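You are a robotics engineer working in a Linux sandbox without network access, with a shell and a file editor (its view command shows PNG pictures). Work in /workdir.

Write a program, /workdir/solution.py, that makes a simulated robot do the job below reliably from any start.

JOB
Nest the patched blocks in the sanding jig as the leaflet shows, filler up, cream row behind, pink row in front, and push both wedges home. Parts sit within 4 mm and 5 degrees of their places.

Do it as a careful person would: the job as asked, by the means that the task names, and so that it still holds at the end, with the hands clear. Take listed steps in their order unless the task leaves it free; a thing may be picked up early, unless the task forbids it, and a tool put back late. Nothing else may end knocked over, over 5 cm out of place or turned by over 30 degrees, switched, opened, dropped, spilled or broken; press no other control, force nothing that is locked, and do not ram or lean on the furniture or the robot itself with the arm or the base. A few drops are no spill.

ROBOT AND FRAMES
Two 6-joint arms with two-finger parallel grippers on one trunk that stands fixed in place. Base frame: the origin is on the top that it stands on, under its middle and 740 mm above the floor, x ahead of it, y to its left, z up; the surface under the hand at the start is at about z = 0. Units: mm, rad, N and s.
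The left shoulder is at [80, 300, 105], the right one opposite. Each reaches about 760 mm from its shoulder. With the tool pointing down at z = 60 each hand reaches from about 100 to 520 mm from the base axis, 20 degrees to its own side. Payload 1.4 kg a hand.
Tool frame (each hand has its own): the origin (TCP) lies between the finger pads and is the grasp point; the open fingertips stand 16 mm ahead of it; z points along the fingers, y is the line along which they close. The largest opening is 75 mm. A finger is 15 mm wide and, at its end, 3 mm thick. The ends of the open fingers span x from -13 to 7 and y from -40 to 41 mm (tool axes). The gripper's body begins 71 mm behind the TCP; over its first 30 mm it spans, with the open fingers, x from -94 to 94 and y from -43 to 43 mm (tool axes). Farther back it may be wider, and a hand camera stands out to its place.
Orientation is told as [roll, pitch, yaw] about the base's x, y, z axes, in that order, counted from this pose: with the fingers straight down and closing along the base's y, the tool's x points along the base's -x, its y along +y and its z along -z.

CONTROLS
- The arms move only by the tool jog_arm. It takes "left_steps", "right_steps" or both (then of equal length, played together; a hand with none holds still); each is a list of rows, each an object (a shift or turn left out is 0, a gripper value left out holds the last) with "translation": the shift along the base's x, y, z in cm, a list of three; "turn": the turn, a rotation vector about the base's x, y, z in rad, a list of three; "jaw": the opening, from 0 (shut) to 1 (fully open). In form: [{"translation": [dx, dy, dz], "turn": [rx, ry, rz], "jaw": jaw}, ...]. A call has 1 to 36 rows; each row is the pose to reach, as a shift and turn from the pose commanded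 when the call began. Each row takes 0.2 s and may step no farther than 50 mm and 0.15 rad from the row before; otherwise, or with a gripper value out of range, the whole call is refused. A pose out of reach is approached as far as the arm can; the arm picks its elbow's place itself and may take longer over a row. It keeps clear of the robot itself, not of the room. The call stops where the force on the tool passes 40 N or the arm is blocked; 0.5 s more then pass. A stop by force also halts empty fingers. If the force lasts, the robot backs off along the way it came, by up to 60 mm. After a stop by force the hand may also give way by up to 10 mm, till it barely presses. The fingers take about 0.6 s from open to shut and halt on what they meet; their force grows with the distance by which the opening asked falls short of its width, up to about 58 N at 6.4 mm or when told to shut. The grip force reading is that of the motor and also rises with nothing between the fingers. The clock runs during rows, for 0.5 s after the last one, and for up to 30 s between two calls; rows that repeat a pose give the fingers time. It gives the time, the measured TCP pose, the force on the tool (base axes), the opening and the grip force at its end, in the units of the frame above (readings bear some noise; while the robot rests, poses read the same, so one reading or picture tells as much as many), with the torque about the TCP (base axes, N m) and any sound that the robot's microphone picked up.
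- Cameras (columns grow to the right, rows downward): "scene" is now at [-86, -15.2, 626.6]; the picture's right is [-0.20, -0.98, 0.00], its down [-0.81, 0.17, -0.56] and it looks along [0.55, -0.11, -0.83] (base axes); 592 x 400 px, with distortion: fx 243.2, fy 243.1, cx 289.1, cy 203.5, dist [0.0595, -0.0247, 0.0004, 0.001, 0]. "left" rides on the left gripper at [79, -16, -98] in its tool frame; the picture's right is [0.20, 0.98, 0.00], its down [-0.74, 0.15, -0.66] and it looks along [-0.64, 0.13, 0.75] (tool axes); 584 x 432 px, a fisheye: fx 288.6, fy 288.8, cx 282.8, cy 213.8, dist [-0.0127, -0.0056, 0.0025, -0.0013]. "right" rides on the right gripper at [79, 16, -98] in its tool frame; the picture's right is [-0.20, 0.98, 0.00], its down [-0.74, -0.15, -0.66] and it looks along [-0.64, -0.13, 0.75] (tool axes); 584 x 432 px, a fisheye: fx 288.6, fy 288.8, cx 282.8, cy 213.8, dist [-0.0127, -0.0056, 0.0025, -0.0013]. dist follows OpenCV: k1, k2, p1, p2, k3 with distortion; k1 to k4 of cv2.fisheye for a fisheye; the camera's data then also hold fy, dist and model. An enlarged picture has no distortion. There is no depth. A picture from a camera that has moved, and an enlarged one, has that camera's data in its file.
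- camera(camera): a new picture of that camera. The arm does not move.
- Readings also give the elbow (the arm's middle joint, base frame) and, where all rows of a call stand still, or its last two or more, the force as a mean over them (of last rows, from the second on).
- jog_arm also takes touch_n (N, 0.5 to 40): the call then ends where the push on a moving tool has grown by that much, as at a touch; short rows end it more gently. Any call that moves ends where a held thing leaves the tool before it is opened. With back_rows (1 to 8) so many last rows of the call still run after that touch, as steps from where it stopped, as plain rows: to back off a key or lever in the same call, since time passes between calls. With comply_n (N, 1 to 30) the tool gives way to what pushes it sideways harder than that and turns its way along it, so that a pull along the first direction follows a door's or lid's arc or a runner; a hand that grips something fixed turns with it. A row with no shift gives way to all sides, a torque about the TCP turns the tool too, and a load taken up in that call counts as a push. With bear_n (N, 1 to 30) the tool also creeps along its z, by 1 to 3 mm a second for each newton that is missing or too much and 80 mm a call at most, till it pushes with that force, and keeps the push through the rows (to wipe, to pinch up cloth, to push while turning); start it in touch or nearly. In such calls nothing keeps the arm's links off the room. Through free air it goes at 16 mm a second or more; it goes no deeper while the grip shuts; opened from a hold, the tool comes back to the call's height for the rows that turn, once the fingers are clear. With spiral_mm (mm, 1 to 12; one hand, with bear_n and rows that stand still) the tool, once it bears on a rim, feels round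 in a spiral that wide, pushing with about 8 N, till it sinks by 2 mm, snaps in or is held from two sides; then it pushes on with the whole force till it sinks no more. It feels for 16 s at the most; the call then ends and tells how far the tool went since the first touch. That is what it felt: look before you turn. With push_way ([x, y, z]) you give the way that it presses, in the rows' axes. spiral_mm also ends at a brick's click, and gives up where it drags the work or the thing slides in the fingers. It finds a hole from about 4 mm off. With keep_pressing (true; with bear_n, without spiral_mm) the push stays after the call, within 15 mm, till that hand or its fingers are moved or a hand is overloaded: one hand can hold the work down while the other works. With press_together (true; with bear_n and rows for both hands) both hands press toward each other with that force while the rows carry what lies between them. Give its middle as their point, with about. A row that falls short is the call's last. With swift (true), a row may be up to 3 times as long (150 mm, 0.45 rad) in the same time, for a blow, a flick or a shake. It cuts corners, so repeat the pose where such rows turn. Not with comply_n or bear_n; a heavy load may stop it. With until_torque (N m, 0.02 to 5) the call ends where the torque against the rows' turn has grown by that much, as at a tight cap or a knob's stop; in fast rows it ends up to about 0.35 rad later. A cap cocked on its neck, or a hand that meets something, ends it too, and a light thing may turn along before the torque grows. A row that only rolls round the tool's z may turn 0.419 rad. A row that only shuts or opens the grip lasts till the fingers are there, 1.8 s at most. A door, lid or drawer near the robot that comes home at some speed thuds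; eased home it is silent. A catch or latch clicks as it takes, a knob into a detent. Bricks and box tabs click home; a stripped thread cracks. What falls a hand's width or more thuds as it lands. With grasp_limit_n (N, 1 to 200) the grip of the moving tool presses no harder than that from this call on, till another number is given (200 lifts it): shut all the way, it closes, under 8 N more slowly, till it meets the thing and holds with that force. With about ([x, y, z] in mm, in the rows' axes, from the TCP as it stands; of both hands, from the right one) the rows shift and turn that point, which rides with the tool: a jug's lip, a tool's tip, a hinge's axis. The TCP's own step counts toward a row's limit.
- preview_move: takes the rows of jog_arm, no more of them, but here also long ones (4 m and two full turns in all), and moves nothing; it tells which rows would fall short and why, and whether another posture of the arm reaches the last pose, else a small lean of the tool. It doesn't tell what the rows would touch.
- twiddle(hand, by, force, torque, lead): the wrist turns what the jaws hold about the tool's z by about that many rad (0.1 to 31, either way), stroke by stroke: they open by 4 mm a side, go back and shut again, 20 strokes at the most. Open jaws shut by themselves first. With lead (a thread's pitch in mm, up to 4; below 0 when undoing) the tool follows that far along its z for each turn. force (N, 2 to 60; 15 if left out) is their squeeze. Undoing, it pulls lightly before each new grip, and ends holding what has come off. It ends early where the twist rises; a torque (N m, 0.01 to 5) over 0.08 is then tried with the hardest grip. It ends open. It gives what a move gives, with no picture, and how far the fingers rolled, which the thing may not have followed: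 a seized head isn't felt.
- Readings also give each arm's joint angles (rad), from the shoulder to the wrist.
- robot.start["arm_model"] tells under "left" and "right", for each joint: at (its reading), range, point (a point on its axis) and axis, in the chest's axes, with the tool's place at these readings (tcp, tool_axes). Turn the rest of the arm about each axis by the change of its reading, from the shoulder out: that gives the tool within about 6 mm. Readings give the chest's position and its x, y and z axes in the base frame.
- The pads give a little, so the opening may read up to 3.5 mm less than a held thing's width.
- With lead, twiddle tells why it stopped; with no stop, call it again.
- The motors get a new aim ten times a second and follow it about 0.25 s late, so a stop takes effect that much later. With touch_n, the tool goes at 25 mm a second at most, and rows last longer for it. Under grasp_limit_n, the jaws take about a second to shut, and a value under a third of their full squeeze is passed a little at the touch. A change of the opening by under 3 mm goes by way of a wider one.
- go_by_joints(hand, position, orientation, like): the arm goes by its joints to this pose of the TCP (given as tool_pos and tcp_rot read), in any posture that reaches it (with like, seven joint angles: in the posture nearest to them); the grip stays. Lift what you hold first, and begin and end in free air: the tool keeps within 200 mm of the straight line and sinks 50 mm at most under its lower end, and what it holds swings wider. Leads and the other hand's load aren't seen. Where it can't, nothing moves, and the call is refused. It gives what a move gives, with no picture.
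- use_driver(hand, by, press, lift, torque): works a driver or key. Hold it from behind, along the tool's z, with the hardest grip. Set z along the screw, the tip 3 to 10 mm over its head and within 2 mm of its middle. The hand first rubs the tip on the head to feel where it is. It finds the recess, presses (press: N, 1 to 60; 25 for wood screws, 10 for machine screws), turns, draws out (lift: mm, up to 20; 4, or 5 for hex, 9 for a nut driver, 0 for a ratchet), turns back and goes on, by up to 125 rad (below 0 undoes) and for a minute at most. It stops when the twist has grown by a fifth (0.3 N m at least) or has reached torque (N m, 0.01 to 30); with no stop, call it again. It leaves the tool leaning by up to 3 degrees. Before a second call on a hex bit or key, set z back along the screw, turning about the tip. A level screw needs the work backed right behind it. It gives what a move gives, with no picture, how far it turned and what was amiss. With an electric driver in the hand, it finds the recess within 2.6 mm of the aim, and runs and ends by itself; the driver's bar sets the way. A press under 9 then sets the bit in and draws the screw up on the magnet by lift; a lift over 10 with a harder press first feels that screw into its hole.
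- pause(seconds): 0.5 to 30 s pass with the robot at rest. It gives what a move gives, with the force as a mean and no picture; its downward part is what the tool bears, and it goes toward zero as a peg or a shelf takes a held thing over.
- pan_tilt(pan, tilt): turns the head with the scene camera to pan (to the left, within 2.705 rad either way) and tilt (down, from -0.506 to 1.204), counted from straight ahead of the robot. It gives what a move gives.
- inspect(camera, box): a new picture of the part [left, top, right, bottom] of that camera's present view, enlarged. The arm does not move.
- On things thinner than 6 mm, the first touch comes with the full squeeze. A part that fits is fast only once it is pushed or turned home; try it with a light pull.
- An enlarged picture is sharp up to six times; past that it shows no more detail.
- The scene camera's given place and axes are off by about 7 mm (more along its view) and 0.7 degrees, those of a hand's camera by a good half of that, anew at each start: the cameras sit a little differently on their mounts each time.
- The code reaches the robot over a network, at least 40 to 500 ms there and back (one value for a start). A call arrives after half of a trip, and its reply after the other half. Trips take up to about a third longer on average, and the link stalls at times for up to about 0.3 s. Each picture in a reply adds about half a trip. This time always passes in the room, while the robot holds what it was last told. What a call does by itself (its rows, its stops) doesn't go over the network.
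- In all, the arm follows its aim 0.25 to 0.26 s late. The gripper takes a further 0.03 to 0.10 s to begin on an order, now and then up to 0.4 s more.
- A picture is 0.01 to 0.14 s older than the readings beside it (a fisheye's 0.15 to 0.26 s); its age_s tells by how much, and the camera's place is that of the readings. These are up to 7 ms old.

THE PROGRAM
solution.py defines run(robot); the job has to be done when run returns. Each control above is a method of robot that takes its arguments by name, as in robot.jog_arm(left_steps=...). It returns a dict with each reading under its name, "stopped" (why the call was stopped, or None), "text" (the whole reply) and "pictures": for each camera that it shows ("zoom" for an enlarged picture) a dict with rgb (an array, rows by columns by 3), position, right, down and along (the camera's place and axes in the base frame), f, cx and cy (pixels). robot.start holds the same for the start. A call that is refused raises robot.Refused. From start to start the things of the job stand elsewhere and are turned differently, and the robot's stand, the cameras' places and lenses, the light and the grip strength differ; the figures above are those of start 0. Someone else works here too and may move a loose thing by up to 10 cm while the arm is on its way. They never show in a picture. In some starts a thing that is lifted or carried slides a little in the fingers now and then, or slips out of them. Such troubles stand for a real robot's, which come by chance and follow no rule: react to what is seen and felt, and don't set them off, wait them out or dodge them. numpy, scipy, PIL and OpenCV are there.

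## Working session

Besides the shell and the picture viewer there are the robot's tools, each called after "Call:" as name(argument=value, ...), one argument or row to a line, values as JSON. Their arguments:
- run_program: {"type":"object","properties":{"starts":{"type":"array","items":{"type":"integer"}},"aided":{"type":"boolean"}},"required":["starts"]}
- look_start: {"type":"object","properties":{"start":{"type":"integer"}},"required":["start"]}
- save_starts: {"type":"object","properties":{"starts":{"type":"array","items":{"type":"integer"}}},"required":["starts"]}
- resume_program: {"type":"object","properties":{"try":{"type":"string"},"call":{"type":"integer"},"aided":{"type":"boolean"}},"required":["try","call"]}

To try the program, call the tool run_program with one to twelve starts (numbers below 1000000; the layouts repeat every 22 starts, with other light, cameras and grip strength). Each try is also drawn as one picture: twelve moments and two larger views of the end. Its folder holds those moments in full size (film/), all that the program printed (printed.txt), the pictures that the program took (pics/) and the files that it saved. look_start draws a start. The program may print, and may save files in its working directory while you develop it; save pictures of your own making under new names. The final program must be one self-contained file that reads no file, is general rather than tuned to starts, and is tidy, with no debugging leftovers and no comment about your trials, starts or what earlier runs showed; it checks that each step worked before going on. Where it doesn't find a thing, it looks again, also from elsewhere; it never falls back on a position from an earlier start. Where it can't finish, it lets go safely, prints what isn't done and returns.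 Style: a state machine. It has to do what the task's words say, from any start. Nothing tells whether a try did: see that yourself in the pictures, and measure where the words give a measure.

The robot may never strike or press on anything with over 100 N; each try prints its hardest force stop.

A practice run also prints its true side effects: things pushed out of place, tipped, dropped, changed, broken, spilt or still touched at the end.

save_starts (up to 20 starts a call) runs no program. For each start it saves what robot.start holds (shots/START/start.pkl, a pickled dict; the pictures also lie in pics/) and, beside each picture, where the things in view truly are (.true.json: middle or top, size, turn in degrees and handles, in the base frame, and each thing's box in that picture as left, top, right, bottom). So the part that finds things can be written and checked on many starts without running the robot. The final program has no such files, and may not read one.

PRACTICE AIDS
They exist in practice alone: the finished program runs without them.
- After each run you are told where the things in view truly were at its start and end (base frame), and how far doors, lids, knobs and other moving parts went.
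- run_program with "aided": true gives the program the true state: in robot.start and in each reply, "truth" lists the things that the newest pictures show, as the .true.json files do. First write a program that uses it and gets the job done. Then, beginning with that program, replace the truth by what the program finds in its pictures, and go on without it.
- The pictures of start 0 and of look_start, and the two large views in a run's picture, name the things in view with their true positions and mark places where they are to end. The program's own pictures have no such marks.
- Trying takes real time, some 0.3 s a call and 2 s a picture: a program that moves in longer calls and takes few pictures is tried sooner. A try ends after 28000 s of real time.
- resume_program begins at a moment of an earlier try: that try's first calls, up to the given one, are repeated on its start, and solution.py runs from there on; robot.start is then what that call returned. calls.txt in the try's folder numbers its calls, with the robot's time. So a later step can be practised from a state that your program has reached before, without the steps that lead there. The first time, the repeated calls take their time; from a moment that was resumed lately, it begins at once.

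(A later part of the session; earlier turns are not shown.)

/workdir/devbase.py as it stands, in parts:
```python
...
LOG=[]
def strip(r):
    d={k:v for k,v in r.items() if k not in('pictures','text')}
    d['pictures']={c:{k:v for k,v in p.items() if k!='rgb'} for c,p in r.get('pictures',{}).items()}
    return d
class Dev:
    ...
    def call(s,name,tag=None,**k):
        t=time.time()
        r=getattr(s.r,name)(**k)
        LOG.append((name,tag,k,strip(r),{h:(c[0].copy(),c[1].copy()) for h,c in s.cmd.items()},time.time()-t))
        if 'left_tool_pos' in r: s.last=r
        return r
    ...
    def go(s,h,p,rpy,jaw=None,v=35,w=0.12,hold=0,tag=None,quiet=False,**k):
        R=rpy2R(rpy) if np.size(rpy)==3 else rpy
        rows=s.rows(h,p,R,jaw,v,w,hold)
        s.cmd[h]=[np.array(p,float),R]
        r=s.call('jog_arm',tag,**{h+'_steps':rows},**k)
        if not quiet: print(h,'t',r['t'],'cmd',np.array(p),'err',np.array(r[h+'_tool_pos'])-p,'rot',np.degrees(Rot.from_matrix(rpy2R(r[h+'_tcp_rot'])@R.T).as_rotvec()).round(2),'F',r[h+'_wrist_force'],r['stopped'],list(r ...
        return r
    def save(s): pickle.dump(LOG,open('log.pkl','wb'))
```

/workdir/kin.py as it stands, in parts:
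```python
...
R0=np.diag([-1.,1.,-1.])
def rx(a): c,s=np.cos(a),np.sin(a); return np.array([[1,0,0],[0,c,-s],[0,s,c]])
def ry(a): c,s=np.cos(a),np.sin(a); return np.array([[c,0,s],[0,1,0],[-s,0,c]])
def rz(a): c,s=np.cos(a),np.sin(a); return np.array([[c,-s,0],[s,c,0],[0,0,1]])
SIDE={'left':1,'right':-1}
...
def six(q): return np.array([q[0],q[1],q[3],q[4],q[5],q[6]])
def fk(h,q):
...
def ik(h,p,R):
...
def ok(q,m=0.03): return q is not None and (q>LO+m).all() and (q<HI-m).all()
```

View /workdir/v/a.png

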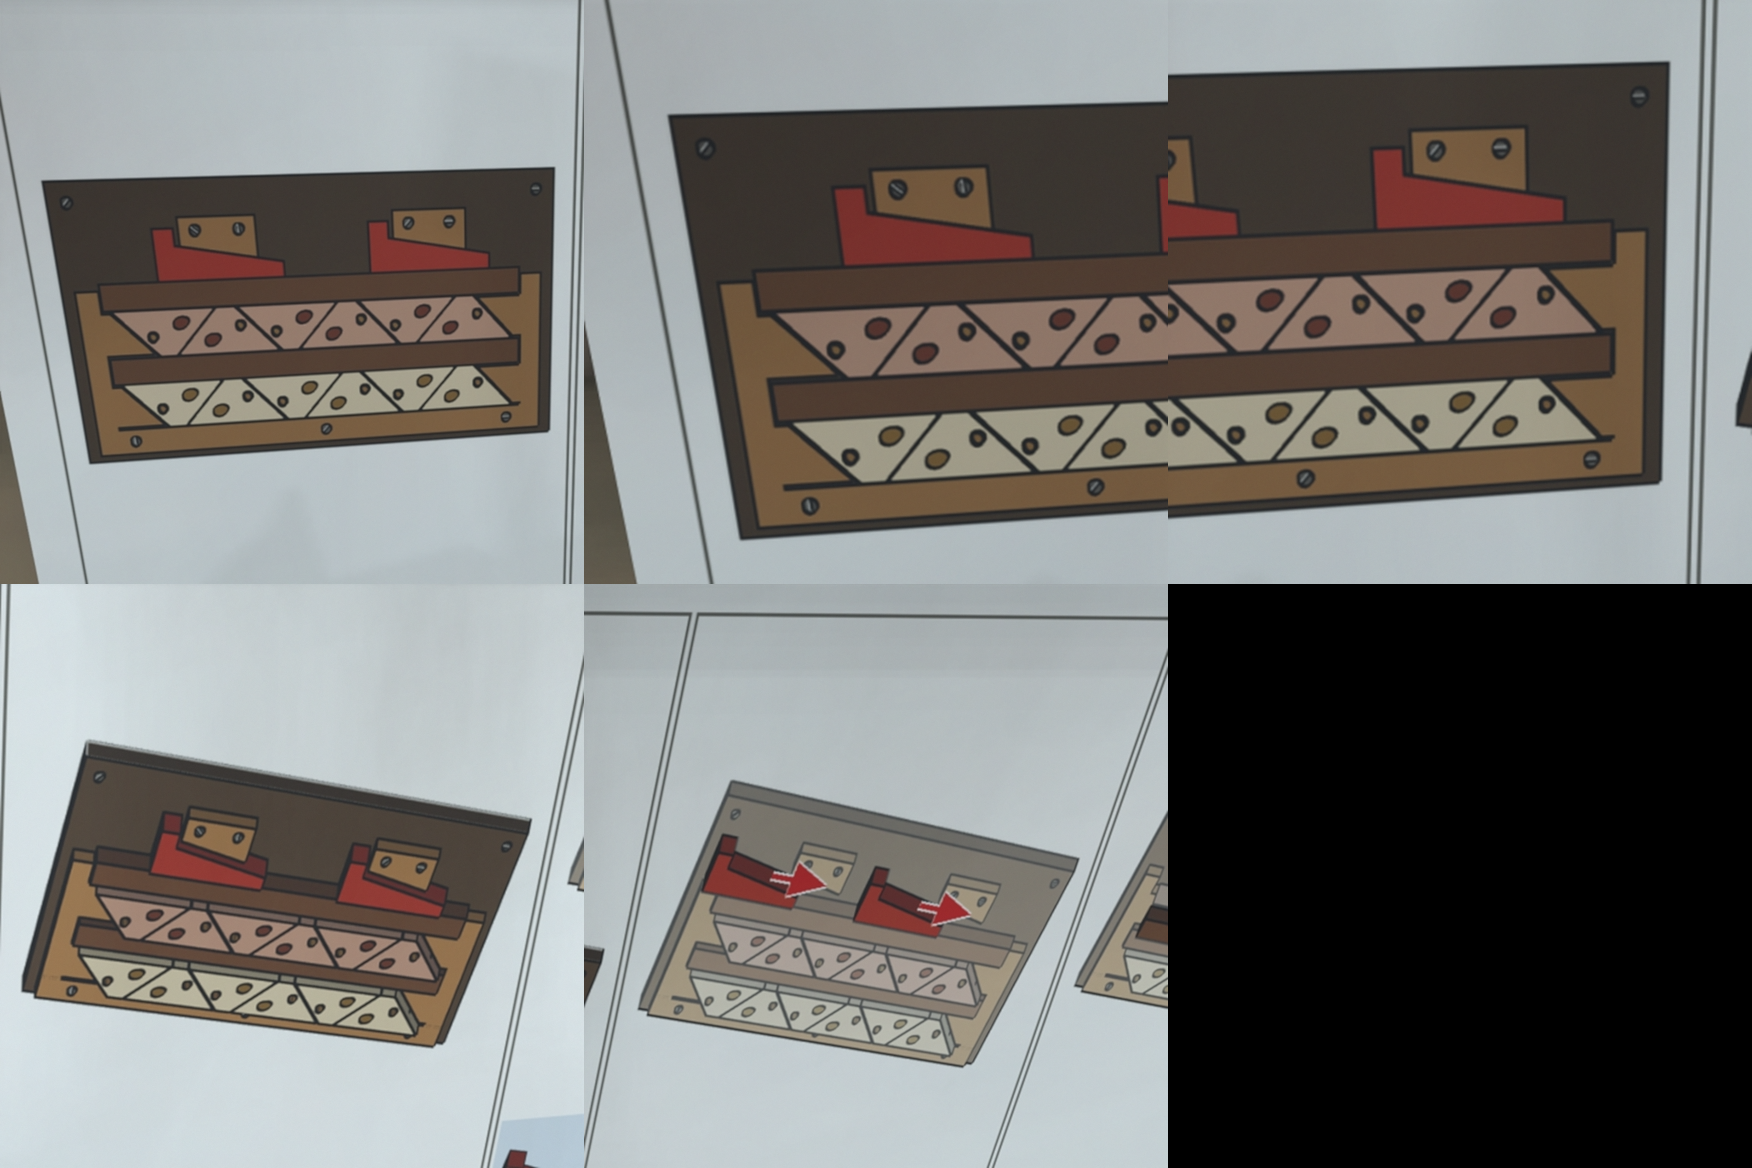

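```bash
cd /workdir; cat > vis0.py <<'E'
import numpy as np, cv2, json
from PIL import Image
from kin import rz,rx,ry
from scipy.spatial.transform import Rotation as Rot
class Cam:
    def __init__(s,d,rgb=None):
        s.rgb=d.get('rgb') if rgb is None else rgb
        s.p=np.array(d['position'],float); R=np.array([d['right'],d['down'],d['along']],float).T
        s.R=Rot.from_matrix(R).as_matrix()
        s.f=np.array([d['f'],d.get('fy',d['f'])]); s.c=np.array([d['cx'],d['cy']]); s.model=d.get('model'); s.k=d.get('dist')
    def proj(s,P,p=None,R=None):
        X=(P-(s.p if p is None else p))@(s.R if R is None else R)
        if s.model=='fisheye':
            r=np.hypot(X[...,0],X[...,1])+1e-9; t=np.arctan2(r,X[...,2]); t2=t*t;k=s.k
            u=X[...,:2]*(t*(1+t2*(k[0]+t2*(k[1]+t2*(k[2]+t2*k[3]))))/r)[...,None]
        else:
            u=X[...,:2]/np.maximum(X[...,2:],1e-3)
            if s.model=='radial':
                k=s.k;x,y=u[...,0],u[...,1];r2=x*x+y*y;g=1+r2*(k[0]+r2*(k[1]+r2*k[4]))
                u=np.stack([x*g+2*k[2]*x*y+k[3]*(r2+2*x*x),y*g+k[2]*(r2+2*y*y)+2*k[3]*x*y],-1)
        return u*s.f+s.c
def load(f):
    return Cam(json.load(open(f[:-4]+'.json')),np.array(Image.open(f).convert('RGB')))
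def ortho(c,x0,x1,y0,y1,z,res):
    X,Y=np.meshgrid(np.arange(x1,x0,-res),np.arange(y1,y0,-res),indexing='ij')
    u=c.proj(np.stack([X,Y,X*0+z],-1)).astype('f4')
    return cv2.remap(c.rgb,u[...,0],u[...,1],cv2.INTER_LINEAR)
E
python3 - <<'E'
from vis0 import *
import glob
fs=sorted(glob.glob('runs/005_start0/pics/*zoom.png'))[:6]
O=None
for f in fs:
    o=ortho(load(f),280,560,-280,160,26,0.25)
    O=o if O is None else np.where((o.min(2)>8)[...,None]&(cv2.erode((o.max(2)>0).astype('u1'),np.ones((5,5)))>0)[...,None],o,O)
Image.fromarray(O).save('v/a.png');print(O.shape)
E
```

```text
(1120, 1760, 3)
```

View /workdir/v/a.png

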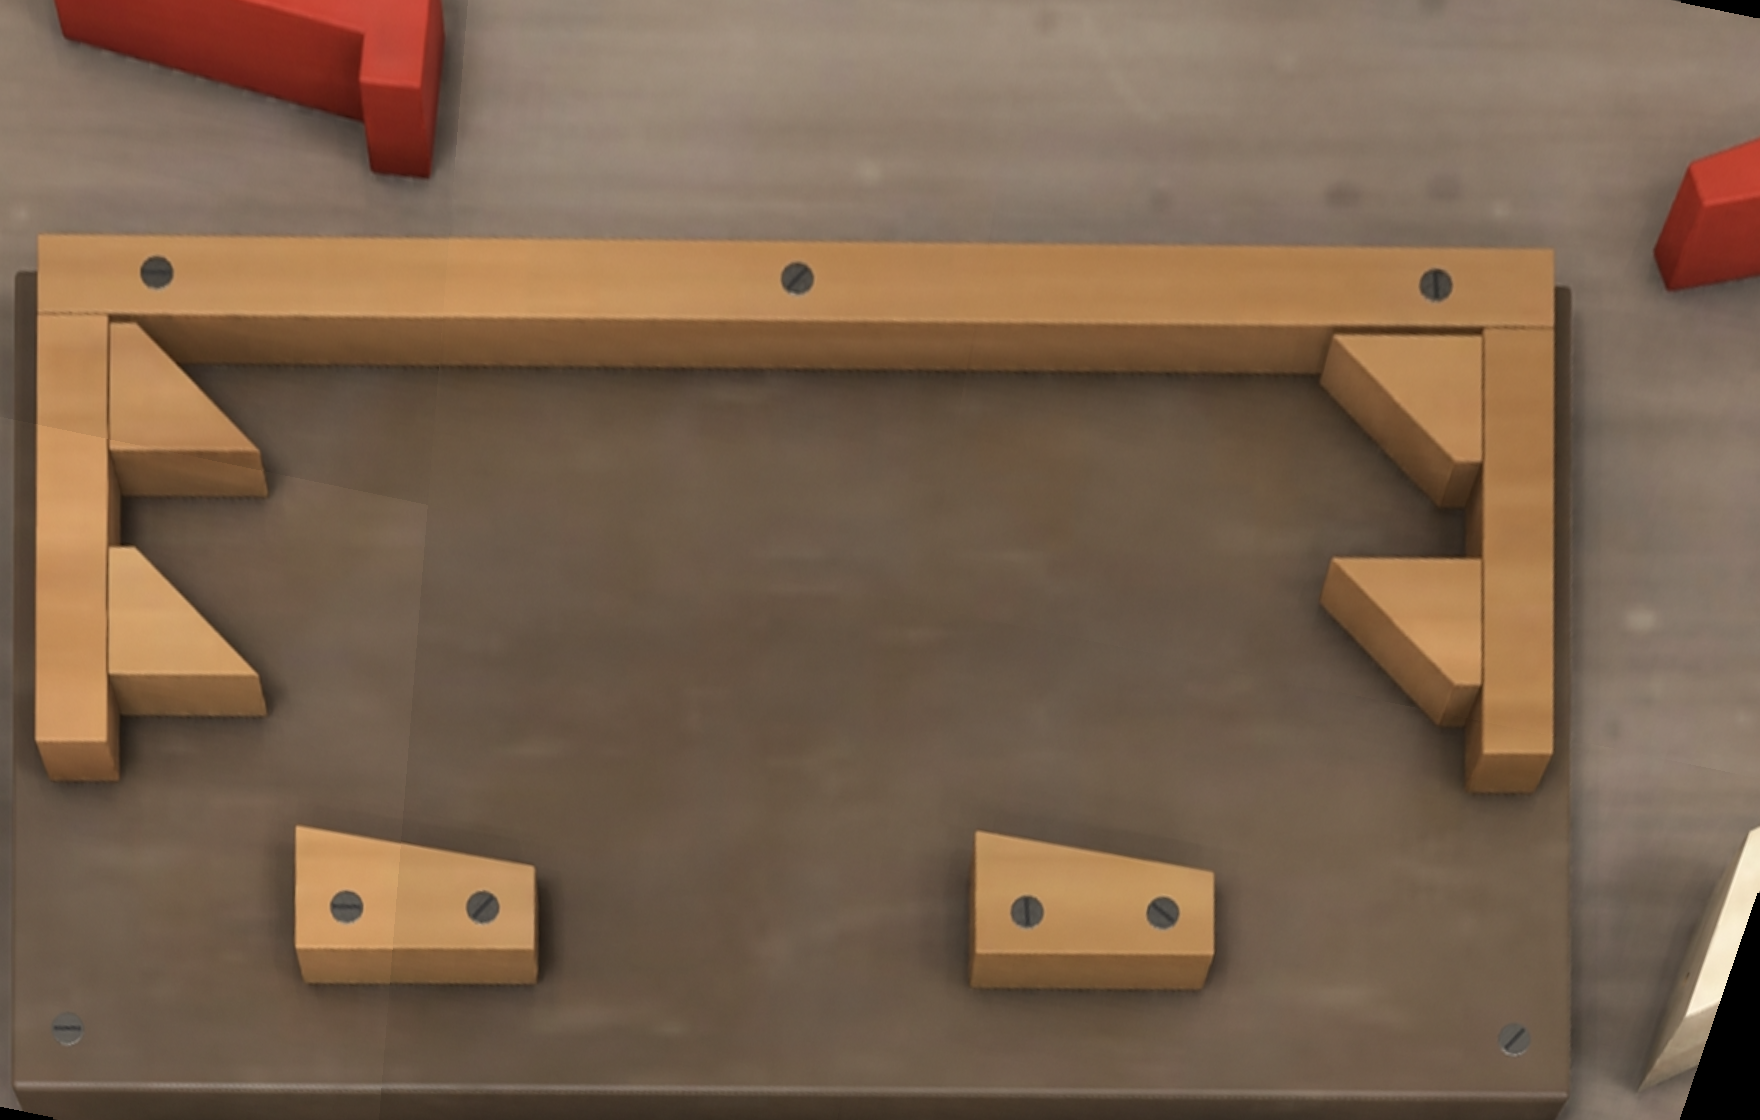

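```bash
cd /workdir; cat >> vis0.py <<'E'

def planes(poly,z0,z1):
    poly=np.asarray(poly,float); d=np.roll(poly,-1,0)-poly
    if np.sum(poly[:,0]*np.roll(poly[:,1],-1)-poly[:,1]*np.roll(poly[:,0],-1))<0: d=-d
    n=np.c_[d[:,1],-d[:,0],0*d[:,0]]; n/=np.linalg.norm(n,axis=1)[:,None]
    return np.r_[n,[[0,0,1],[0,0,-1]]],np.r_[(n[:,:2]*poly).sum(1),z1,-z0]
def hidden(eye,P,N,D,shrink=0.15):
    a=N@eye-(D-shrink); b=P@N.T-(D-shrink); den=a-b
    den=np.where(abs(den)<1e-9,1e-9,den); t=a/den
    lo=np.where(den>0,t,0).max(1); hi=np.where(den<0,t,1).min(1)
    return np.maximum(lo,0)<np.minimum(hi,1)
def search(img,u,n,rng,step=0.5):
    s=np.arange(-rng-1,rng+1.01,step); t=np.c_[-n[:,1],n[:,0]]; prof=0
    for k in(-1.5,0,1.5):
        q=(u[:,None]+n[:,None]*s[None,:,None]+k*t[:,None]).astype('f4')
        prof=prof+cv2.remap(img,q[...,0],q[...,1],cv2.INTER_LINEAR,borderMode=cv2.BORDER_REPLICATE)/3
    g=np.linalg.norm(prof[:,2:]-prof[:,:-2],axis=2); s=s[1:-1]
    k=np.argmax((g*np.exp(-0.5*(s/rng)**2))[:,1:-1],1)+1; i=np.arange(len(u))
    for _ in range(3):
        k=np.clip(k+(g[i,k+1]>g[i,k])*1-((g[i,k-1]>g[i,k])&~(g[i,k+1]>g[i,k]))*1,1,len(s)-2)
    a,b,c=g[i,k-1],g[i,k],g[i,k+1]
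    return s[k]+step*np.clip(0.5*(a-c)/np.minimum(a-2*b+c,-1e-6),-1,1),b
E
cat > ba.py <<'E'
from vis0 import *
import glob,sys,pickle
from scipy.optimize import least_squares
np.set_printoptions(precision=2,suppress=True,linewidth=200)
D0=dict(tb=12,hf=16,ht=16,hc=16,fw=20,Yo=190,Yi=172,rl=107,t0=2,t1=34,t2=58,t3=90,la=165,lb=133.5,ra=134.5,rb=165,cf=158,cl=127.5,cr=137,c1l=125,c1r=65,c2l=-45,c2r=-105,bY=198,bB=24,bF=192,
  bl=42,bt=6,bw=18,bh=31,wl=50,wt=14,wh=14,wm=28,ww=19,wz=24,al=171,aw=10,az=20)
def jig(d):
    box=lambda x0,x1,y0,y1:[(x0,y0),(x1,y0),(x1,y1),(x0,y1)]
    tb=d['tb'];P=[(box(-d['bF'],d['bB'],-d['bY'],d['bY']),0,tb),(box(0,d['fw'],-d['Yo'],d['Yo']),tb,tb+d['hf'])]
    for s in(1,-1):P.append((box(-d['rl'],0,s*d['Yi'],s*d['Yo']),tb,tb+d['hf']))
    for a,b in((d['t0'],d['t1']),(d['t2'],d['t3'])):
        P.append(([(-a,d['Yi']),(-a,d['la']),(-b,d['lb']),(-b,d['Yi'])],tb,tb+d['ht']))
        P.append(([(-a,-d['Yi']),(-a,-d['ra']),(-b,-d['rb']),(-b,-d['Yi'])],tb,tb+d['ht']))
    for l,r in((d['c1l'],d['c1r']),(d['c2l'],d['c2r'])):
        P.append(([(-d['cf'],l),(-d['cl'],l),(-d['cr'],r),(-d['cf'],r)],tb,tb+d['hc']))
    return P
def part(name,d):
    if name=='jig': return jig(d)
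    if 'block' in name: return [([(-d['bl'],-d['bw']),(d['bl'],-d['bw']),(d['bt'],d['bw']),(-d['bt'],d['bw'])],0,d['bh'])]
    if 'bar' in name: return [([(-d['al'],-d['aw']),(d['al'],-d['aw']),(d['al'],d['aw']),(-d['al'],d['aw'])],0,d['az'])]
    l,w=d['wl'],d['ww']
    return [([(-l,w),(-l,w-d['wt']),(l-d['wh'],w-d['wm']),(l-d['wh'],w)],0,d['wz']),([(l-d['wh'],w),(l-d['wh'],-w),(l,-w),(l,w)],0,d['wz'])]
def segs(prs):
    S=[]
    for poly,z0,z1 in prs:
        for i in range(len(poly)):
            a,b=poly[i],poly[(i+1)%len(poly)]
            S+=[[(*a,z1),(*b,z1)],[(*a,z0),(*b,z0)],[(*a,z0),(*a,z1)]]
    return np.array(S,float)
def place(P,pose): return P@rz(pose[2]).T+[pose[0],pose[1],0]
truth={}
for c in ['scene','left','right']:
    for t in json.load(open(f'shots/0/pics/000_{c}.true.json'))['things']:
        if t['name']!='leaflet':truth[tuple(t['centre'])]=t
truth[0]=dict(name='cream block',centre=[167,-401,16],yaw=61)
names=['jig']+[t['name'] for t in truth.values()]
T0=np.array([[480,-39,-0.009]]+[[t['centre'][0],t['centre'][1],np.radians(t['yaw'])] for t in truth.values()])
keys=list(D0)
cams=[load(f) for f in sorted(glob.glob('runs/005_start0/pics/*zoom.png'))]; grp=[0]*len(cams)
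def unpack(x):
    d=dict(zip(keys,x[:len(keys)]));k=len(keys);T=x[k:k+T0.size].reshape(-1,3);return d,T,x[k+T0.size:].reshape(-1,6)
def allsegs(d,T): return np.concatenate([place(segs(part(n,d)),t) for n,t in zip(names,T)])
def campose(c,e): return c.p+e[:3],Rot.from_rotvec(e[3:]/1000).as_matrix()@c.R
def gather(x,rng):
    d,T,C=unpack(x);S=allsegs(d,T);L=np.linalg.norm(S[:,1]-S[:,0],axis=1)
    idx=np.concatenate([np.full(int(max(1,l//3)),i) for i,l in enumerate(L)]);fr=np.concatenate([(np.arange(int(max(1,l//3)))+.5)/int(max(1,l//3)) for l in L])
    P=S[idx,0]+(S[idx,1]-S[idx,0])*fr[:,None];tan=(S[idx,1]-S[idx,0])/L[idx,None]
    pl=[planes(place(np.c_[po,np.zeros(len(po))],t)[:,:2],a,b) for n,t in zip(names,T) for po,a,b in part(n,d)]
    obs=[]
    for c,g in zip(cams,grp):
        p,R=campose(c,C[g]);u=c.proj(P,p,R);h,w=c.rgb.shape[:2]
        m=(u[:,0]>5)&(u[:,0]<w-6)&(u[:,1]>5)&(u[:,1]<h-6)&((P-p)@R[:,2]>0)
        for N,D in pl: m[m]&=~hidden(p,P[m],N,D)
        if not hasattr(c,'img'):
            c.img=cv2.GaussianBlur(c.rgb.astype('f4'),(0,0),0.7); v=cv2.GaussianBlur(c.rgb,(0,0),1.5).astype(int)
            c.bad=cv2.dilate(cv2.morphologyEx(((v[...,2]>=v[...,0])&(v.max(2)<110)).astype('u1'),cv2.MORPH_OPEN,np.ones((7,7))),np.ones((13,13)))
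        m[m]&=c.bad[u[m,1].astype(int),u[m,0].astype(int)]==0
        if not m.any(): obs.append(None);continue
        t=c.proj(P[m]+tan[m]*.5,p,R)-u[m];n=np.c_[-t[:,1],t[:,0]]/np.linalg.norm(t,axis=1)[:,None]
        s,gr=search(c.img,u[m],n,rng);k=gr>6
        obs.append((idx[m][k],fr[m][k],(u[m]+n*s[:,None])[k],n[k],np.minimum(1,gr[k]/20)*np.where(idx[m][k]%3==1,0.35,1)))
    return obs
def res(x,obs,prior):
    d,T,C=unpack(x);S=allsegs(d,T);r=[]
    for c,g,o in zip(cams,grp,obs):
        if o is None: continue
        i,f,u,n,w=o;P=S[i,0]+(S[i,1]-S[i,0])*f[:,None]
        r.append(((c.proj(P,*campose(c,C[g]))-u)*n).sum(1)*w)
    return np.concatenate(r+[(x-x0)/prior])
def solve(x,rng,prior,n=2):
    for _ in range(n):
        obs=gather(x,rng)
        for it in range(4):
            r=res(x,obs,prior);J=np.stack([(res(x+np.eye(len(x))[k]*1e-3,obs,prior)-r)/1e-3 for k in range(len(x))],1) if it==0 else J
            w=1/(1+(r/(rng/6))**2);w[-len(x):]=1
            x=x-np.linalg.solve(J.T@(J*w[:,None]),J.T@(w*r))
        print(rng,len(r),np.median(abs(r)),unpack(x)[2][0],unpack(x)[1][0])
    return x
def draw(x,k,out=None):
    d,T,C=unpack(x);o=gather(x,3)[k];S=allsegs(d,T);c=cams[k];im=c.rgb.copy()
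    if o is not None:
        i,f=o[:2]
        for u in c.proj(S[i,0]+(S[i,1]-S[i,0])*f[:,None],*campose(c,C[grp[k]])): cv2.circle(im,(int(round(u[0])),int(round(u[1]))),1,(0,255,0),-1)
    return im
def priors(sd,nc,ts=0.3): return np.r_[np.full(len(keys),sd),[10,10,.1],np.tile([ts,ts,0.005],len(T0)-1),np.tile([10,10,10,50,50,50],nc)]
if __name__=='__main__':
    x0=np.r_[list(D0.values()),T0.ravel(),np.zeros(6)]
    x=solve(x0.copy(),25,priors(.01,1,.02),6)
    x=solve(x,10,priors(.3,1,.1),4)
    x=solve(x,5,priors(2,1,.1),3)
    x=solve(x,3,priors(2,1,.1),2)
    print({k:round(float(v),2) for k,v in unpack(x)[0].items()});print(unpack(x)[1]-T0)
    pickle.dump(x,open('ba0.pkl','wb'))
    Image.fromarray(np.vstack([np.hstack([draw(x,k) for k in r]) for r in((0,4,6),(5,9,11))])).save('v/a.png')
E
time python3 ba.py
```

```text
25 4870 1.4808199218208826 [ 1.8  -1.23  6.32 -3.84  2.97  5.13] [482.13 -39.89   0.  ]
25 4859 1.4218698771885951 [ 1.5  -0.47  6.67 -4.93  2.8   4.67] [482.27 -40.05   0.  ]
25 4868 1.4291252058232056 [ 1.44 -0.34  6.59 -5.05  2.67  4.59] [482.28 -40.03   0.  ]
25 4868 1.437920281688041 [ 1.45 -0.38  6.61 -5.02  2.69  4.61] [482.28 -40.02   0.  ]
25 4867 1.438475989689598 [ 1.43 -0.35  6.59 -5.05  2.65  4.6 ] [482.29 -40.02   0.  ]
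25 4868 1.4427983684377081 [ 1.43 -0.35  6.59 -5.04  2.65  4.6 ] [482.28 -40.02   0.  ]
10 4580 0.2190113190641326 [-1.11  0.33  4.54 -5.7  -1.21  4.01] [482.96 -40.15   0.  ]
10 4440 0.21793817893634254 [-1.08  0.2   4.65 -5.59 -1.12  4.1 ] [482.67 -40.23   0.  ]
10 4357 0.20712909688371284 [-1.07  0.45  4.68 -5.83 -1.1   3.94] [482.78 -40.15   0.  ]
10 4340 0.2001587204725801 [-1.04  0.48  4.7  -5.86 -1.05  3.92] [482.78 -40.13   0.  ]
5 4291 0.1320619082405449 [-1.79  0.47  4.1  -5.83 -2.21  3.88] [483.14 -40.14   0.  ]
5 4303 0.13031873389874268 [-1.79  0.46  4.1  -5.82 -2.21  3.89] [483.13 -40.15   0.  ]
5 4305 0.1290702761299089 [-1.79  0.45  4.09 -5.82 -2.22  3.9 ] [483.12 -40.15   0.  ]
3 4286 0.12127449034173172 [-1.79  0.43  4.12 -5.8  -2.19  3.89] [483.13 -40.17   0.  ]
3 4286 0.11816570567328916 [-1.78  0.45  4.13 -5.82 -2.16  3.87] [483.13 -40.17   0.  ]
{'tb': 14.71, 'hf': 13.03, 'ht': 12.93, 'hc': 12.95, 'fw': 19.86, 'Yo': 190.84, 'Yi': 172.61, 'rl': 107.52, 't0': 2.21, 't1': 34.05, 't2': 58.55, 't3': 90.42, 'la': 165.92, 'lb': 134.98, 'ra': 135.05, 'rb': 165.98, 'cf': 158.96, 'cl': 128.1, 'cr': 138.03, 'c1l': 125.48, 'c1r': 65.49, 'c2l': -45.45, 'c2r': -105.41, 'bY': 194.42, 'bB': 24.0, 'bF': 196.58, 'bl': 41.75, 'bt': 7.13, 'bw': 17.82, 'bh': 29.88, 'wl': 49.79, 'wt': 11.8, 'wh': 15.58, 'wm': 25.62, 'ww': 18.62, 'wz': 22.72, 'al': 170.78, 'aw': 9.96, 'az': 19.08}
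[[ 3.13 -1.17  0.01]
 [-0.14 -0.05 -0.  ]
 [-0.03  0.03  0.  ]
 [ 0.29  0.18 -0.  ]
 [ 0.07 -0.13 -0.  ]
 [-0.06 -0.05  0.  ]
 [ 0.02  0.07  0.  ]
 [ 0.06 -0.02  0.  ]
 [-0.05 -0.07  0.  ]
 [-0.04  0.21  0.  ]
 [ 0.07  0.04  0.  ]
 [-0.09  0.01 -0.  ]
 [ 0.    0.    0.  ]
 [ 0.05 -0.08  0.01]
 [ 0.1   0.    0.  ]
 [-0.24 -0.14 -0.  ]
 [ 0.    0.    0.  ]]
real	0m18.048s
user	0m19.717s
sys	0m0.432s
```

View /workdir/v/a.png

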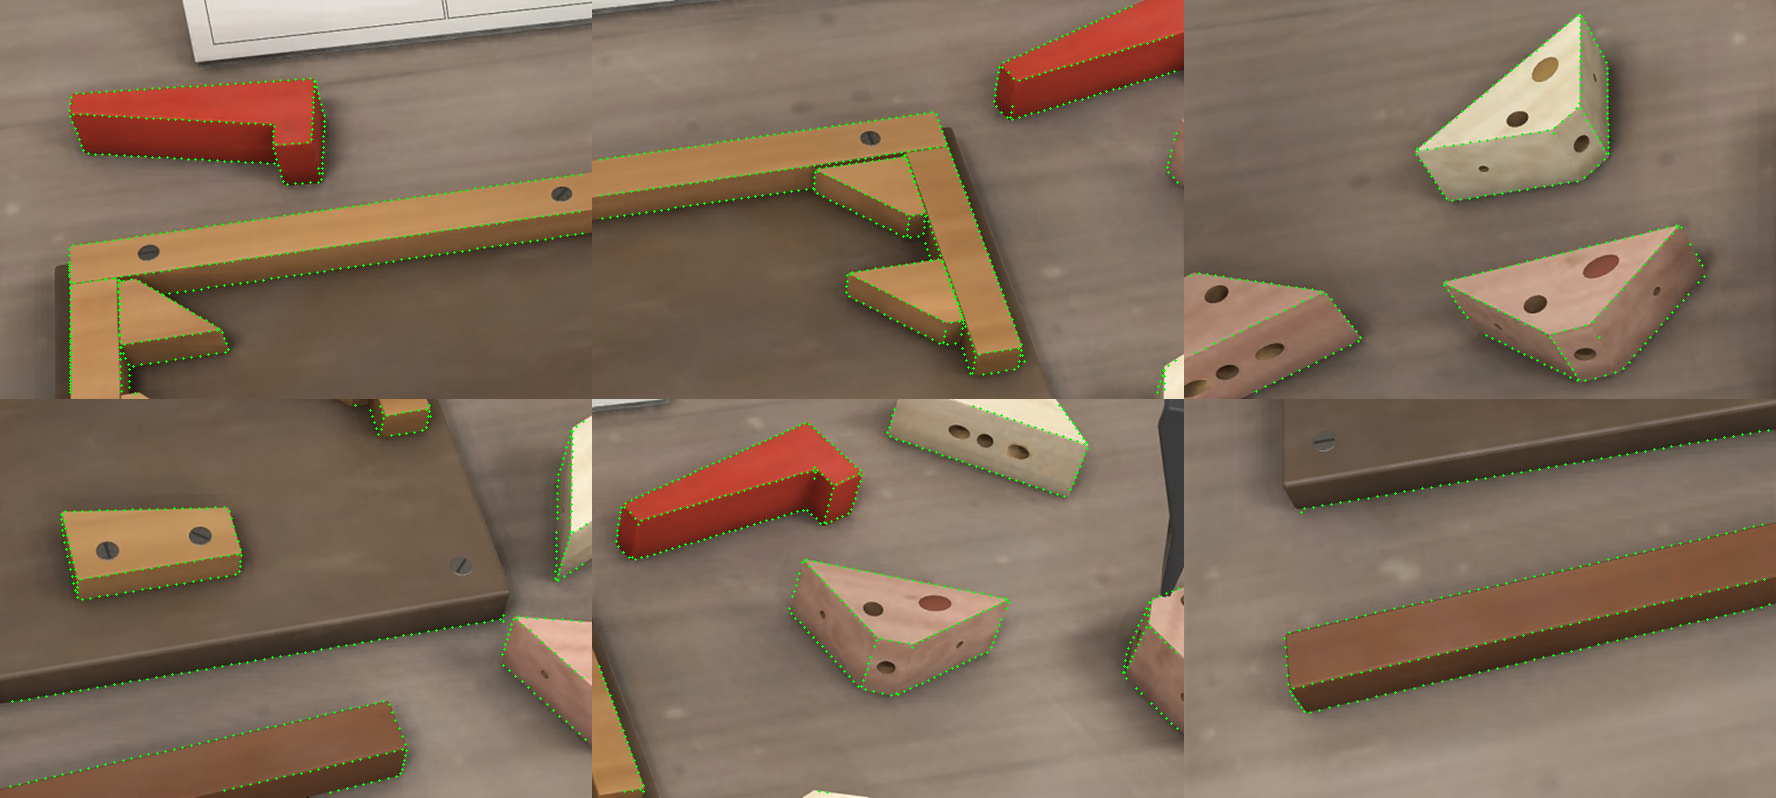

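```bash
cd /workdir; (cat devbase.py; sed -n '4,$p' kin.py) > solution.py; cat >> solution.py <<'E'
def jgo(d,h,q1,jaw=None,tag=None):
    q0=ik(h,*d.cmd[h]); n=1
    while True:
        P=[fk(h,q0+(q1-q0)*k/n) for k in range(n+1)]
        if all(np.linalg.norm(a[0]-b[0])<45 and Rot.from_matrix(a[1]@b[1].T).magnitude()<0.14 for a,b in zip(P,P[1:])): break
        n+=1
    for k in range(1,n+1,18):
        p0,Ra=d.cmd[h]
        rows=[dict(translation=list((p-p0)/10),turn=list(Rot.from_matrix(R@Ra.T).as_rotvec())) for p,R in P[k:k+18]]
        if jaw is not None:
            for r in rows:r['jaw']=jaw
        d.cmd[h]=list(P[k:k+18][-1])
        r=d.call('jog_arm',tag,**{h+'_steps':rows})
    print(h,(six(r[h+'_joint angles'])-q1).round(4),r['stopped'])
def run(robot):
    d=Dev(robot); rng=np.random.default_rng(1)
    LOG.append(('start',None,{},strip(robot.start),{},0))
    park={h:np.array([-1.2,-0.3,1.9,1.2,np.pi/2,0]) for h in SIDE}
    for h in SIDE:
        for jaw in (1,0.48,0.25,0):
            d.go(h,*d.cmd[h],jaw=jaw,hold=3,quiet=True)
            d.call('camera',('finger',h),camera=h)
            d.call('inspect',('finger',h),camera=h,box=[170,130,414,300])
        jgo(d,h,park[h],jaw=1)
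    d.call('camera','survey',camera='scene')
    for x in(90,220,350):
        for y in(115,205):
            d.call('inspect','survey',camera='scene',box=[x,y,x+148,y+100])
    for h in SIDE:
        s=SIDE[h];k=0
        while k<26:
            p=np.array([rng.uniform(230,480),s*rng.uniform(-30,330),rng.uniform(95,170)])
            R=rz(-s*rng.uniform(-0.3,1.9))@ry(-rng.uniform(0,0.55)*(rng.random()<0.6))@rx(rng.normal()*0.08)@R0
            q=ik(h,p,R)
            if not ok(q,0.06): continue
            c=p+R@[79,0,-98];a=R@[-0.64,0,0.75];hit=c-a*c[2]/a[2]
            if not(280<hit[0]<500 and abs(hit[1]+20)<230): continue
            k+=1
            jgo(d,h,q)
            d.call('camera',('view',h),camera=h)
        jgo(d,h,park[h])
    d.save()
E
```

```text
(no output)
```

Call:
run_program(
  starts=[0,1,6],
  aided=true,
)

```text
start 0: the program ran to its end; ended at 193 s after 141 calls; force stops 0; side effects: none; picture: runs/007_start0/film.png
truly, at the start (base frame, mm): patched cream block middle [240.0, 245.0, 16.0], turned -109.0 degrees; patched cream block middle [339.0, 340.0, 16.0], turned -102.0 degrees; patched cream block middle [341.0, -294.0, 16.0], turned -65.0 degrees; patched cream block middle [508.0, 249.0, 16.0], turned 137.0 degrees; patched cream block middle [560.0, -449.0, 16.0], turned -130.0 degrees; patched pink block middle [249.0, -268.0, 16.0], turned 74.0 degrees; patched pink block middle [200.0, 355.0, 16.0], turned 73.0 degrees; patched pink block middle [414.0, -470.0, 16.0], turned -29.0 degrees; patched pink block middle [412.0, 231.0, 16.0], turned 97.0 degrees; patched pink block middle [443.0, -357.0, 16.0], turned 63.0 degrees; patched pink block middle [427.0, 361.0, 16.0], turned -65.0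 degrees; clamp bar middle [119.0, 9.0, 10.0], turned -95.0 degrees; clamp bar middle [239.0, -13.0, 10.0], turned -87.0 degrees; red wedge middle [570.0, 103.0, 12.0], turned -96.0 degrees; red wedge middle [530.0, -320.0, 12.0], turned -70.0 degrees; leaflet middle [713.0, -109.0, 133.0], turned -92.0 degrees
truly, at the end (base frame, mm): patched cream block middle [240.0, 245.0, 16.0], turned -109.0 degrees; patched cream block middle [167.0, -401.0, 16.0], turned 61.0 degrees; patched cream block middle [339.0, 340.0, 16.0], turned -102.0 degrees; patched cream block middle [341.0, -294.0, 16.0], turned -65.0 degrees; patched cream block middle [508.0, 249.0, 16.0], turned 137.0 degrees; patched cream block middle [560.0, -449.0, 16.0], turned -130.0 degrees; patched pink block middle [249.0, -268.0, 16.0], turned 74.0 degrees; patched pink block middle [200.0, 355.0, 16.0], turned 73.0 degrees; patched pink block middle [414.0, -470.0, 16.0], turned -29.0 degrees; patched pink block middle [412.0, 231.0, 16.0], turned 97.0 degrees; patched pink block middle [443.0, -357.0, 16.0], turned 63.0 degrees; patched pink block middle [427.0, 361.0, 16.0], turned -65.0 degrees; clamp bar middle [119.0, 9.0, 10.0], turned -95.0 degrees; clamp bar middle [239.0, -13.0, 10.0], turned -87.0 degrees; red wedge middle [570.0, 103.0, 12.0], turned -96.0 degrees; red wedge middle [530.0, -320.0, 12.0], turned -70.0 degrees
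3 -0.004  0.004 -0.008  0.008  0.009] None
left [-0.     0.002 -0.003  0.005 -0.005 -0.006] None
left [ 0.002 -0.001 -0.003  0.01  -0.002 -0.003] None
left [-0.003 -0.01   0.011 -0.009 -0.001  0.004] None
left [-0.001 -0.002 -0.001  0.006 -0.006 -0.005] None
left [ 0.003  0.007 -0.008  0.004 -0.001 -0.001] None
left [-0.002  0.002  0.001 -0.002  0.004  0.006] None
left [-0.003  0.002 -0.001  0.    -0.008 -0.004] None
left [ 0.001 -0.007  0.003 -0.006 -0.009 -0.003] None
left [ 0.     0.003 -0.003  0.005  0.006  0.004] None
left [-0.002 -0.001  0.001 -0.003 -0.009  0.006] None
left [-0.001 -0.013  0.015 -0.004  0.007 -0.006] None
left [-0.003  0.009 -0.009 -0.    -0.01   0.003] None
left [ 0.002 -0.002 -0.003  0.002 -0.002 -0.006] None
left [ 0.003 -0.003  0.002  0.    -0.003  0.009] None
left [ 0.001 -0.007  0.01  -0.002  0.005  0.002] None
left [ 0.002  0.001 -0.     0.003 -0.001 -0.004] None
left [-0.003 -0.006  0.006 -0.007 -0.001  0.003] None
left [-0.001 -0.004  0.002 -0.006 -0.005 -0.005] None
right [ 0.004 -0.001  0.001 -0.001  0.001  0.008] None
right [ 0.003 -0.004  0.003  0.003 -0.003  0.002] None
right [ 0.002 -0.002  0.003 -0.004 -0.003 -0.006] None
right [ 0.001 -0.001  0.006 -0.002 -0.     0.005] None
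right [-0.007  0.001  0.004 -0.007 -0.01  -0.011] None
right [-0.002 -0.003  0.006 -0.002  0.001  0.002] None
right [-0.001 -0.001  0.005  0.     0.006  0.003] None
right [ 0.004  0.     0.001 -0.009 -0.002 -0.002] None
right [ 0.002 -0.004  0.004 -0.005  0.005  0.008] None
right [-0.001  0.    -0.    -0.002  0.004 -0.001] None
right [-0.    -0.01   0.011 -0.003 -0.003  0.007] None
right [-0.001  0.005 -0.006  0.007  0.004 -0.009] None
right [-0.002 -0.01   0.014 -0.011 -0.005 -0.006] None
right [ 0.002  0.     0.004  0.002  0.007 -0.004] None
right [-0.002 -0.002 -0.002 -0.001  0.004  0.003] None
right [ 0.    -0.005  0.006  0.001 -0.004 -0.001] None
right [ 0.003 -0.     0.003 -0.004  0.004  0.005] None
right [ 0.002 -0.003  0.005  0.002 -0.004 -0.003] None
right [-0.001 -0.005  0.002  0.002 -0.006 -0.002] None
right [ 0.    -0.003  0.006 -0.006  0.006  0.004] None
right [ 0.004 -0.005  0.003 -0.001 -0.     0.004] None
right [ 0.    -0.006  0.004 -0.002  0.005  0.006] None
right [ 0.    -0.007  0.008  0.004  0.004 -0.006] None
right [-0.001 -0.005  0.002 -0.002 -0.006 -0.   ] None
right [ 0.007  0.005 -0.005  0.003  0.009 -0.001] None
right [-0.005 -0.002 -0.001  0.012 -0.002  0.001] None
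right [ 0.004 -0.004  0.002 -0.006 -0.002 -0.002] None

start 1: the program ran to its end; ended at 158 s after 141 calls; force stops 0; side effects: none; picture: runs/007_start1/film.png
truly, at the start (base frame, mm): patched cream block middle [241.0, 232.0, 16.0], turned 2.0 degrees; patched cream block middle [173.0, -364.0, 16.0], turned 99.0 degrees; patched cream block middle [332.0, 355.0, 16.0], turned -103.0 degrees; patched cream block middle [332.0, -304.0, 16.0], turned -75.0 degrees; patched cream block middle [453.0, 240.0, 16.0], turned 114.0 degrees; patched cream block middle [485.0, -449.0, 16.0], turned -95.0 degrees; patched pink block middle [256.0, -369.0, 16.0], turned -109.0 degrees; patched pink block middle [254.0, 393.0, 16.0], turned 90.0 degrees; patched pink block middle [399.0, -435.0, 16.0], turned -40.0 degrees; patched pink block middle [352.0, 224.0, 16.0], turned 136.0 degrees; patched pink block middle [417.0, -331.0, 16.0], turned 84.0 degrees; patched pink block middle [445.0, 394.0, 16.0], turned -60.0 degrees; clamp bar middle [177.0, -48.0, 10.0], turned -86.0 degrees; clamp bar middle [255.0, -49.0, 10.0], turned -88.0 degrees; red wedge middle [593.0, 229.0, 12.0], turned -76.0 degrees; red wedge middle [513.0, -296.0, 12.0], turned -57.0 degrees
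truly, at the end (base frame, mm): patched cream block middle [241.0, 232.0, 16.0], turned 2.0 degrees; patched cream block middle [173.0, -364.0, 16.0], turned 99.0 degrees; patched cream block middle [332.0, 355.0, 16.0], turned -103.0 degrees; patched cream block middle [332.0, -304.0, 16.0], turned -75.0 degrees; patched cream block middle [453.0, 240.0, 16.0], turned 114.0 degrees; patched cream block middle [485.0, -449.0, 16.0], turned -95.0 degrees; patched pink block middle [256.0, -369.0, 16.0], turned -109.0 degrees; patched pink block middle [254.0, 393.0, 16.0], turned 90.0 degrees; patched pink block middle [399.0, -435.0, 16.0], turned -40.0 degrees; patched pink block middle [352.0, 224.0, 16.0], turned 136.0 degrees; patched pink block middle [417.0, -331.0, 16.0], turned 84.0 degrees; patched pink block middle [445.0, 394.0, 16.0], turned -60.0 degrees; clamp bar middle [177.0, -48.0, 10.0], turned -86.0 degrees; clamp bar middle [255.0, -49.0, 10.0], turned -88.0 degrees; red wedge middle [593.0, 229.0, 12.0], turned -76.0 degrees; red wedge middle [513.0, -296.0, 12.0], turned -57.0 degrees
1 -0.004  0.004 -0.006  0.006  0.006] None
left [-0.004  0.002 -0.002  0.003 -0.003 -0.013] None
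left [-0.009 -0.002  0.009 -0.002 -0.007 -0.01 ] None
left [-0.001 -0.001  0.002 -0.004  0.004  0.009] None
left [-0.006 -0.004  0.001  0.004 -0.011 -0.008] None
left [ 0.002  0.002  0.002 -0.002  0.001 -0.003] None
left [-0.006 -0.006  0.001  0.004  0.005  0.003] None
left [-0.015 -0.     0.011 -0.006 -0.006 -0.018] None
left [-0.001 -0.007  0.007 -0.003 -0.004 -0.008] None
left [-0.002  0.002 -0.003  0.01   0.006  0.003] None
left [ 0.003 -0.003  0.008 -0.007 -0.006  0.007] None
left [-0.002 -0.013  0.024 -0.008  0.005 -0.008] None
left [ 0.002 -0.005  0.006 -0.007 -0.003  0.008] None
left [-0.005 -0.01   0.015 -0.003 -0.006 -0.011] None
left [ 0.004  0.006 -0.01   0.005 -0.001  0.015] None
left [ 0.001  0.009 -0.02   0.013  0.005 -0.003] None
left [ 0.002  0.003 -0.005  0.007 -0.002 -0.003] None
left [ 0.002 -0.004  0.008 -0.009  0.003  0.01 ] None
left [-0.001 -0.002 -0.006  0.004 -0.005 -0.003] None
right [ 0.003 -0.005  0.006 -0.003  0.001  0.004] None
right [ 0.    -0.006  0.005 -0.002 -0.001 -0.007] None
right [-0.01  -0.001  0.003 -0.002 -0.008 -0.016] None
right [-0.006  0.002 -0.004  0.007  0.003 -0.   ] None
right [-0.002  0.008 -0.006  0.    -0.006 -0.006] None
right [-0.002  0.003  0.005 -0.006  0.004 -0.   ] None
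right [-0.001 -0.01   0.018  0.     0.006  0.003] None
right [-0.     0.     0.001 -0.003 -0.002 -0.004] None
right [-0.    -0.009  0.008  0.001  0.005  0.001] None
right [-0.01   0.     0.002 -0.007  0.008 -0.006] None
right [-0.008 -0.006  0.004  0.001 -0.005 -0.004] None
right [ 0.001 -0.002  0.009 -0.001  0.008 -0.007] None
right [-0.004  0.001 -0.02   0.017 -0.007 -0.004] None
right [-0.002  0.012 -0.015  0.012  0.007 -0.009] None
right [ 0.001 -0.014  0.031 -0.025  0.006  0.003] None
right [-0.005 -0.001  0.006  0.003 -0.004 -0.011] None
right [ 0.003  0.002 -0.004 -0.003  0.006  0.012] None
right [-0.003 -0.002 -0.001  0.004 -0.006 -0.006] None
right [-0.01  -0.001  0.009 -0.001 -0.013 -0.015] None
right [ 0.    -0.001  0.006 -0.006  0.006  0.004] None
right [ 0.005 -0.005 -0.005  0.006 -0.004  0.002] None
right [-0.001 -0.004 -0.003  0.01   0.001 -0.001] None
right [ 0.    -0.004 -0.002  0.014  0.006 -0.002] None
right [ 0.004  0.006 -0.014  0.004 -0.006  0.009] None
right [ 0.003 -0.002 -0.005  0.015  0.005  0.001] None
right [ 0.001  0.001 -0.004  0.01   0.003  0.008] None
right [ 0.004  0.003 -0.015  0.006 -0.005 -0.007] None

start 6: the program ran to its end; ended at 166 s after 141 calls; force stops 0; side effects: none; picture: runs/007_start6/film.png
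truly, at the start (base frame, mm): patched cream block middle [173.0, 227.0, 16.0], turned -76.0 degrees; patched cream block middle [169.0, -379.0, 16.0], turned 71.0 degrees; patched cream block middle [350.0, 349.0, 16.0], turned -123.0 degrees; patched cream block middle [344.0, -285.0, 16.0], turned -101.0 degrees; patched cream block middle [413.0, 243.0, 16.0], turned 86.0 degrees; patched cream block middle [484.0, -443.0, 16.0], turned -103.0 degrees; patched pink block middle [251.0, -367.0, 16.0], turned -106.0 degrees; patched pink block middle [256.0, 388.0, 16.0], turned 65.0 degrees; patched pink block middle [368.0, -445.0, 16.0], turned 38.0 degrees; patched pink block middle [244.0, 230.0, 16.0], turned 103.0 degrees; patched pink block middle [460.0, -276.0, 16.0], turned 73.0 degrees; patched pink block middle [441.0, 398.0, 16.0], turned -81.0 degrees; clamp bar middle [181.0, -60.0, 10.0], turned -99.0 degrees; clamp bar middle [266.0, -72.0, 10.0], turned -95.0 degrees; red wedge middle [572.0, 238.0, 12.0], turned -103.0 degrees; red wedge middle [594.0, -378.0, 12.0], turned 156.0 degrees
truly, at the end (base frame, mm): patched cream block middle [173.0, 227.0, 16.0], turned -76.0 degrees; patched cream block middle [169.0, -379.0, 16.0], turned 71.0 degrees; patched cream block middle [350.0, 349.0, 16.0], turned -123.0 degrees; patched cream block middle [344.0, -285.0, 16.0], turned -101.0 degrees; patched cream block middle [413.0, 243.0, 16.0], turned 86.0 degrees; patched cream block middle [484.0, -443.0, 16.0], turned -103.0 degrees; patched pink block middle [251.0, -367.0, 16.0], turned -106.0 degrees; patched pink block middle [256.0, 388.0, 16.0], turned 65.0 degrees; patched pink block middle [368.0, -445.0, 16.0], turned 38.0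 degrees; patched pink block middle [244.0, 230.0, 16.0], turned 103.0 degrees; patched pink block middle [460.0, -276.0, 16.0], turned 73.0 degrees; patched pink block middle [441.0, 398.0, 16.0], turned -81.0 degrees; clamp bar middle [181.0, -60.0, 10.0], turned -99.0 degrees; clamp bar middle [266.0, -72.0, 10.0], turned -95.0 degrees; red wedge middle [572.0, 238.0, 12.0], turned -103.0 degrees; red wedge middle [594.0, -378.0, 12.0], turned 156.0 degrees
3 -0.008  0.007 -0.008  0.005  0.013] None
left [ 0.001 -0.01   0.016 -0.004  0.002 -0.005] None
left [-0.    -0.006 -0.003  0.014 -0.005 -0.007] None
left [ 0.001  0.004 -0.005  0.001  0.003  0.007] None
left [-0.001  0.003 -0.006  0.003 -0.002 -0.003] None
left [ 0.003  0.009 -0.001 -0.003  0.001 -0.003] None
left [-0.004 -0.011  0.011 -0.002  0.005  0.003] None
left [-0.    -0.01   0.023 -0.009 -0.006 -0.004] None
left [-0.006  0.003 -0.009  0.004 -0.004 -0.015] None
left [-0.002  0.    -0.001  0.006  0.004  0.006] None
left [ 0.     0.002 -0.011  0.006 -0.006  0.004] None
left [ 0.001 -0.004  0.003 -0.001  0.01  -0.003] None
left [-0.003  0.011 -0.013  0.001 -0.001  0.001] None
left [-0.002  0.007 -0.007 -0.    -0.002 -0.009] None
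left [ 0.001 -0.008  0.006 -0.004 -0.003  0.004] None
left [-0.001 -0.011  0.013 -0.004  0.004 -0.005] None
left [ 0.002 -0.002 -0.     0.006 -0.001 -0.003] None
left [-0.001 -0.006  0.006 -0.004  0.006  0.006] None
left [-0.01   0.005  0.002 -0.01  -0.007 -0.016] None
right [-0.003 -0.003  0.008 -0.008  0.003  0.004] None
right [-0.004 -0.006  0.005 -0.    -0.008 -0.008] None
right [-0.002  0.005 -0.004  0.003 -0.005 -0.009] None
right [-0.001  0.002 -0.001  0.002  0.003  0.003] None
right [-0.012 -0.001 -0.001 -0.005 -0.004 -0.018] None
right [-0.001 -0.002 -0.009  0.001  0.004  0.004] None
right [ 0.001 -0.001  0.007 -0.002  0.005  0.004] None
right [-0.     0.     0.001 -0.004 -0.004 -0.004] None
right [-0.     0.001 -0.004 -0.003 -0.     0.008] None
right [ 0.007  0.014  0.003 -0.024  0.003  0.016] None
right [-0.001  0.006 -0.008 -0.001 -0.005  0.001] None
right [ 0.003  0.009 -0.004  0.003  0.008 -0.007] None
right [ 0.    -0.003  0.016 -0.018 -0.002  0.001] None
right [-0.007  0.011 -0.007  0.004  0.    -0.007] None
right [-0.002  0.005 -0.004 -0.004  0.002  0.003] None
right [ 0.009 -0.013  0.022 -0.008  0.003  0.003] None
right [ 0.003  0.007 -0.004 -0.008  0.008  0.012] None
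right [ 0.005 -0.002 -0.004  0.009 -0.002 -0.003] None
right [-0.001 -0.001  0.006  0.002 -0.008 -0.006] None
right [-0.003 -0.006  0.009 -0.006  0.002  0.006] None
right [-0.    -0.005  0.012 -0.008 -0.005 -0.001] None
right [-0.003 -0.004  0.009 -0.007  0.003  0.003] None
right [-0.005  0.01  -0.014  0.009  0.003 -0.008] None
right [ 0.013 -0.001 -0.011  0.005  0.     0.017] None
right [ 0.009  0.003  0.004 -0.     0.005  0.004] None
right [ 0.011 -0.008  0.013 -0.002  0.01   0.017] None
right [ 0.004  0.     0.002 -0.01  -0.002  0.   ] None
```

```bash
cd /workdir; ls runs
```

```text
002_start0
003_start15
004_start0
005_start0
006_start0
007_start0
007_start1
007_start6
```

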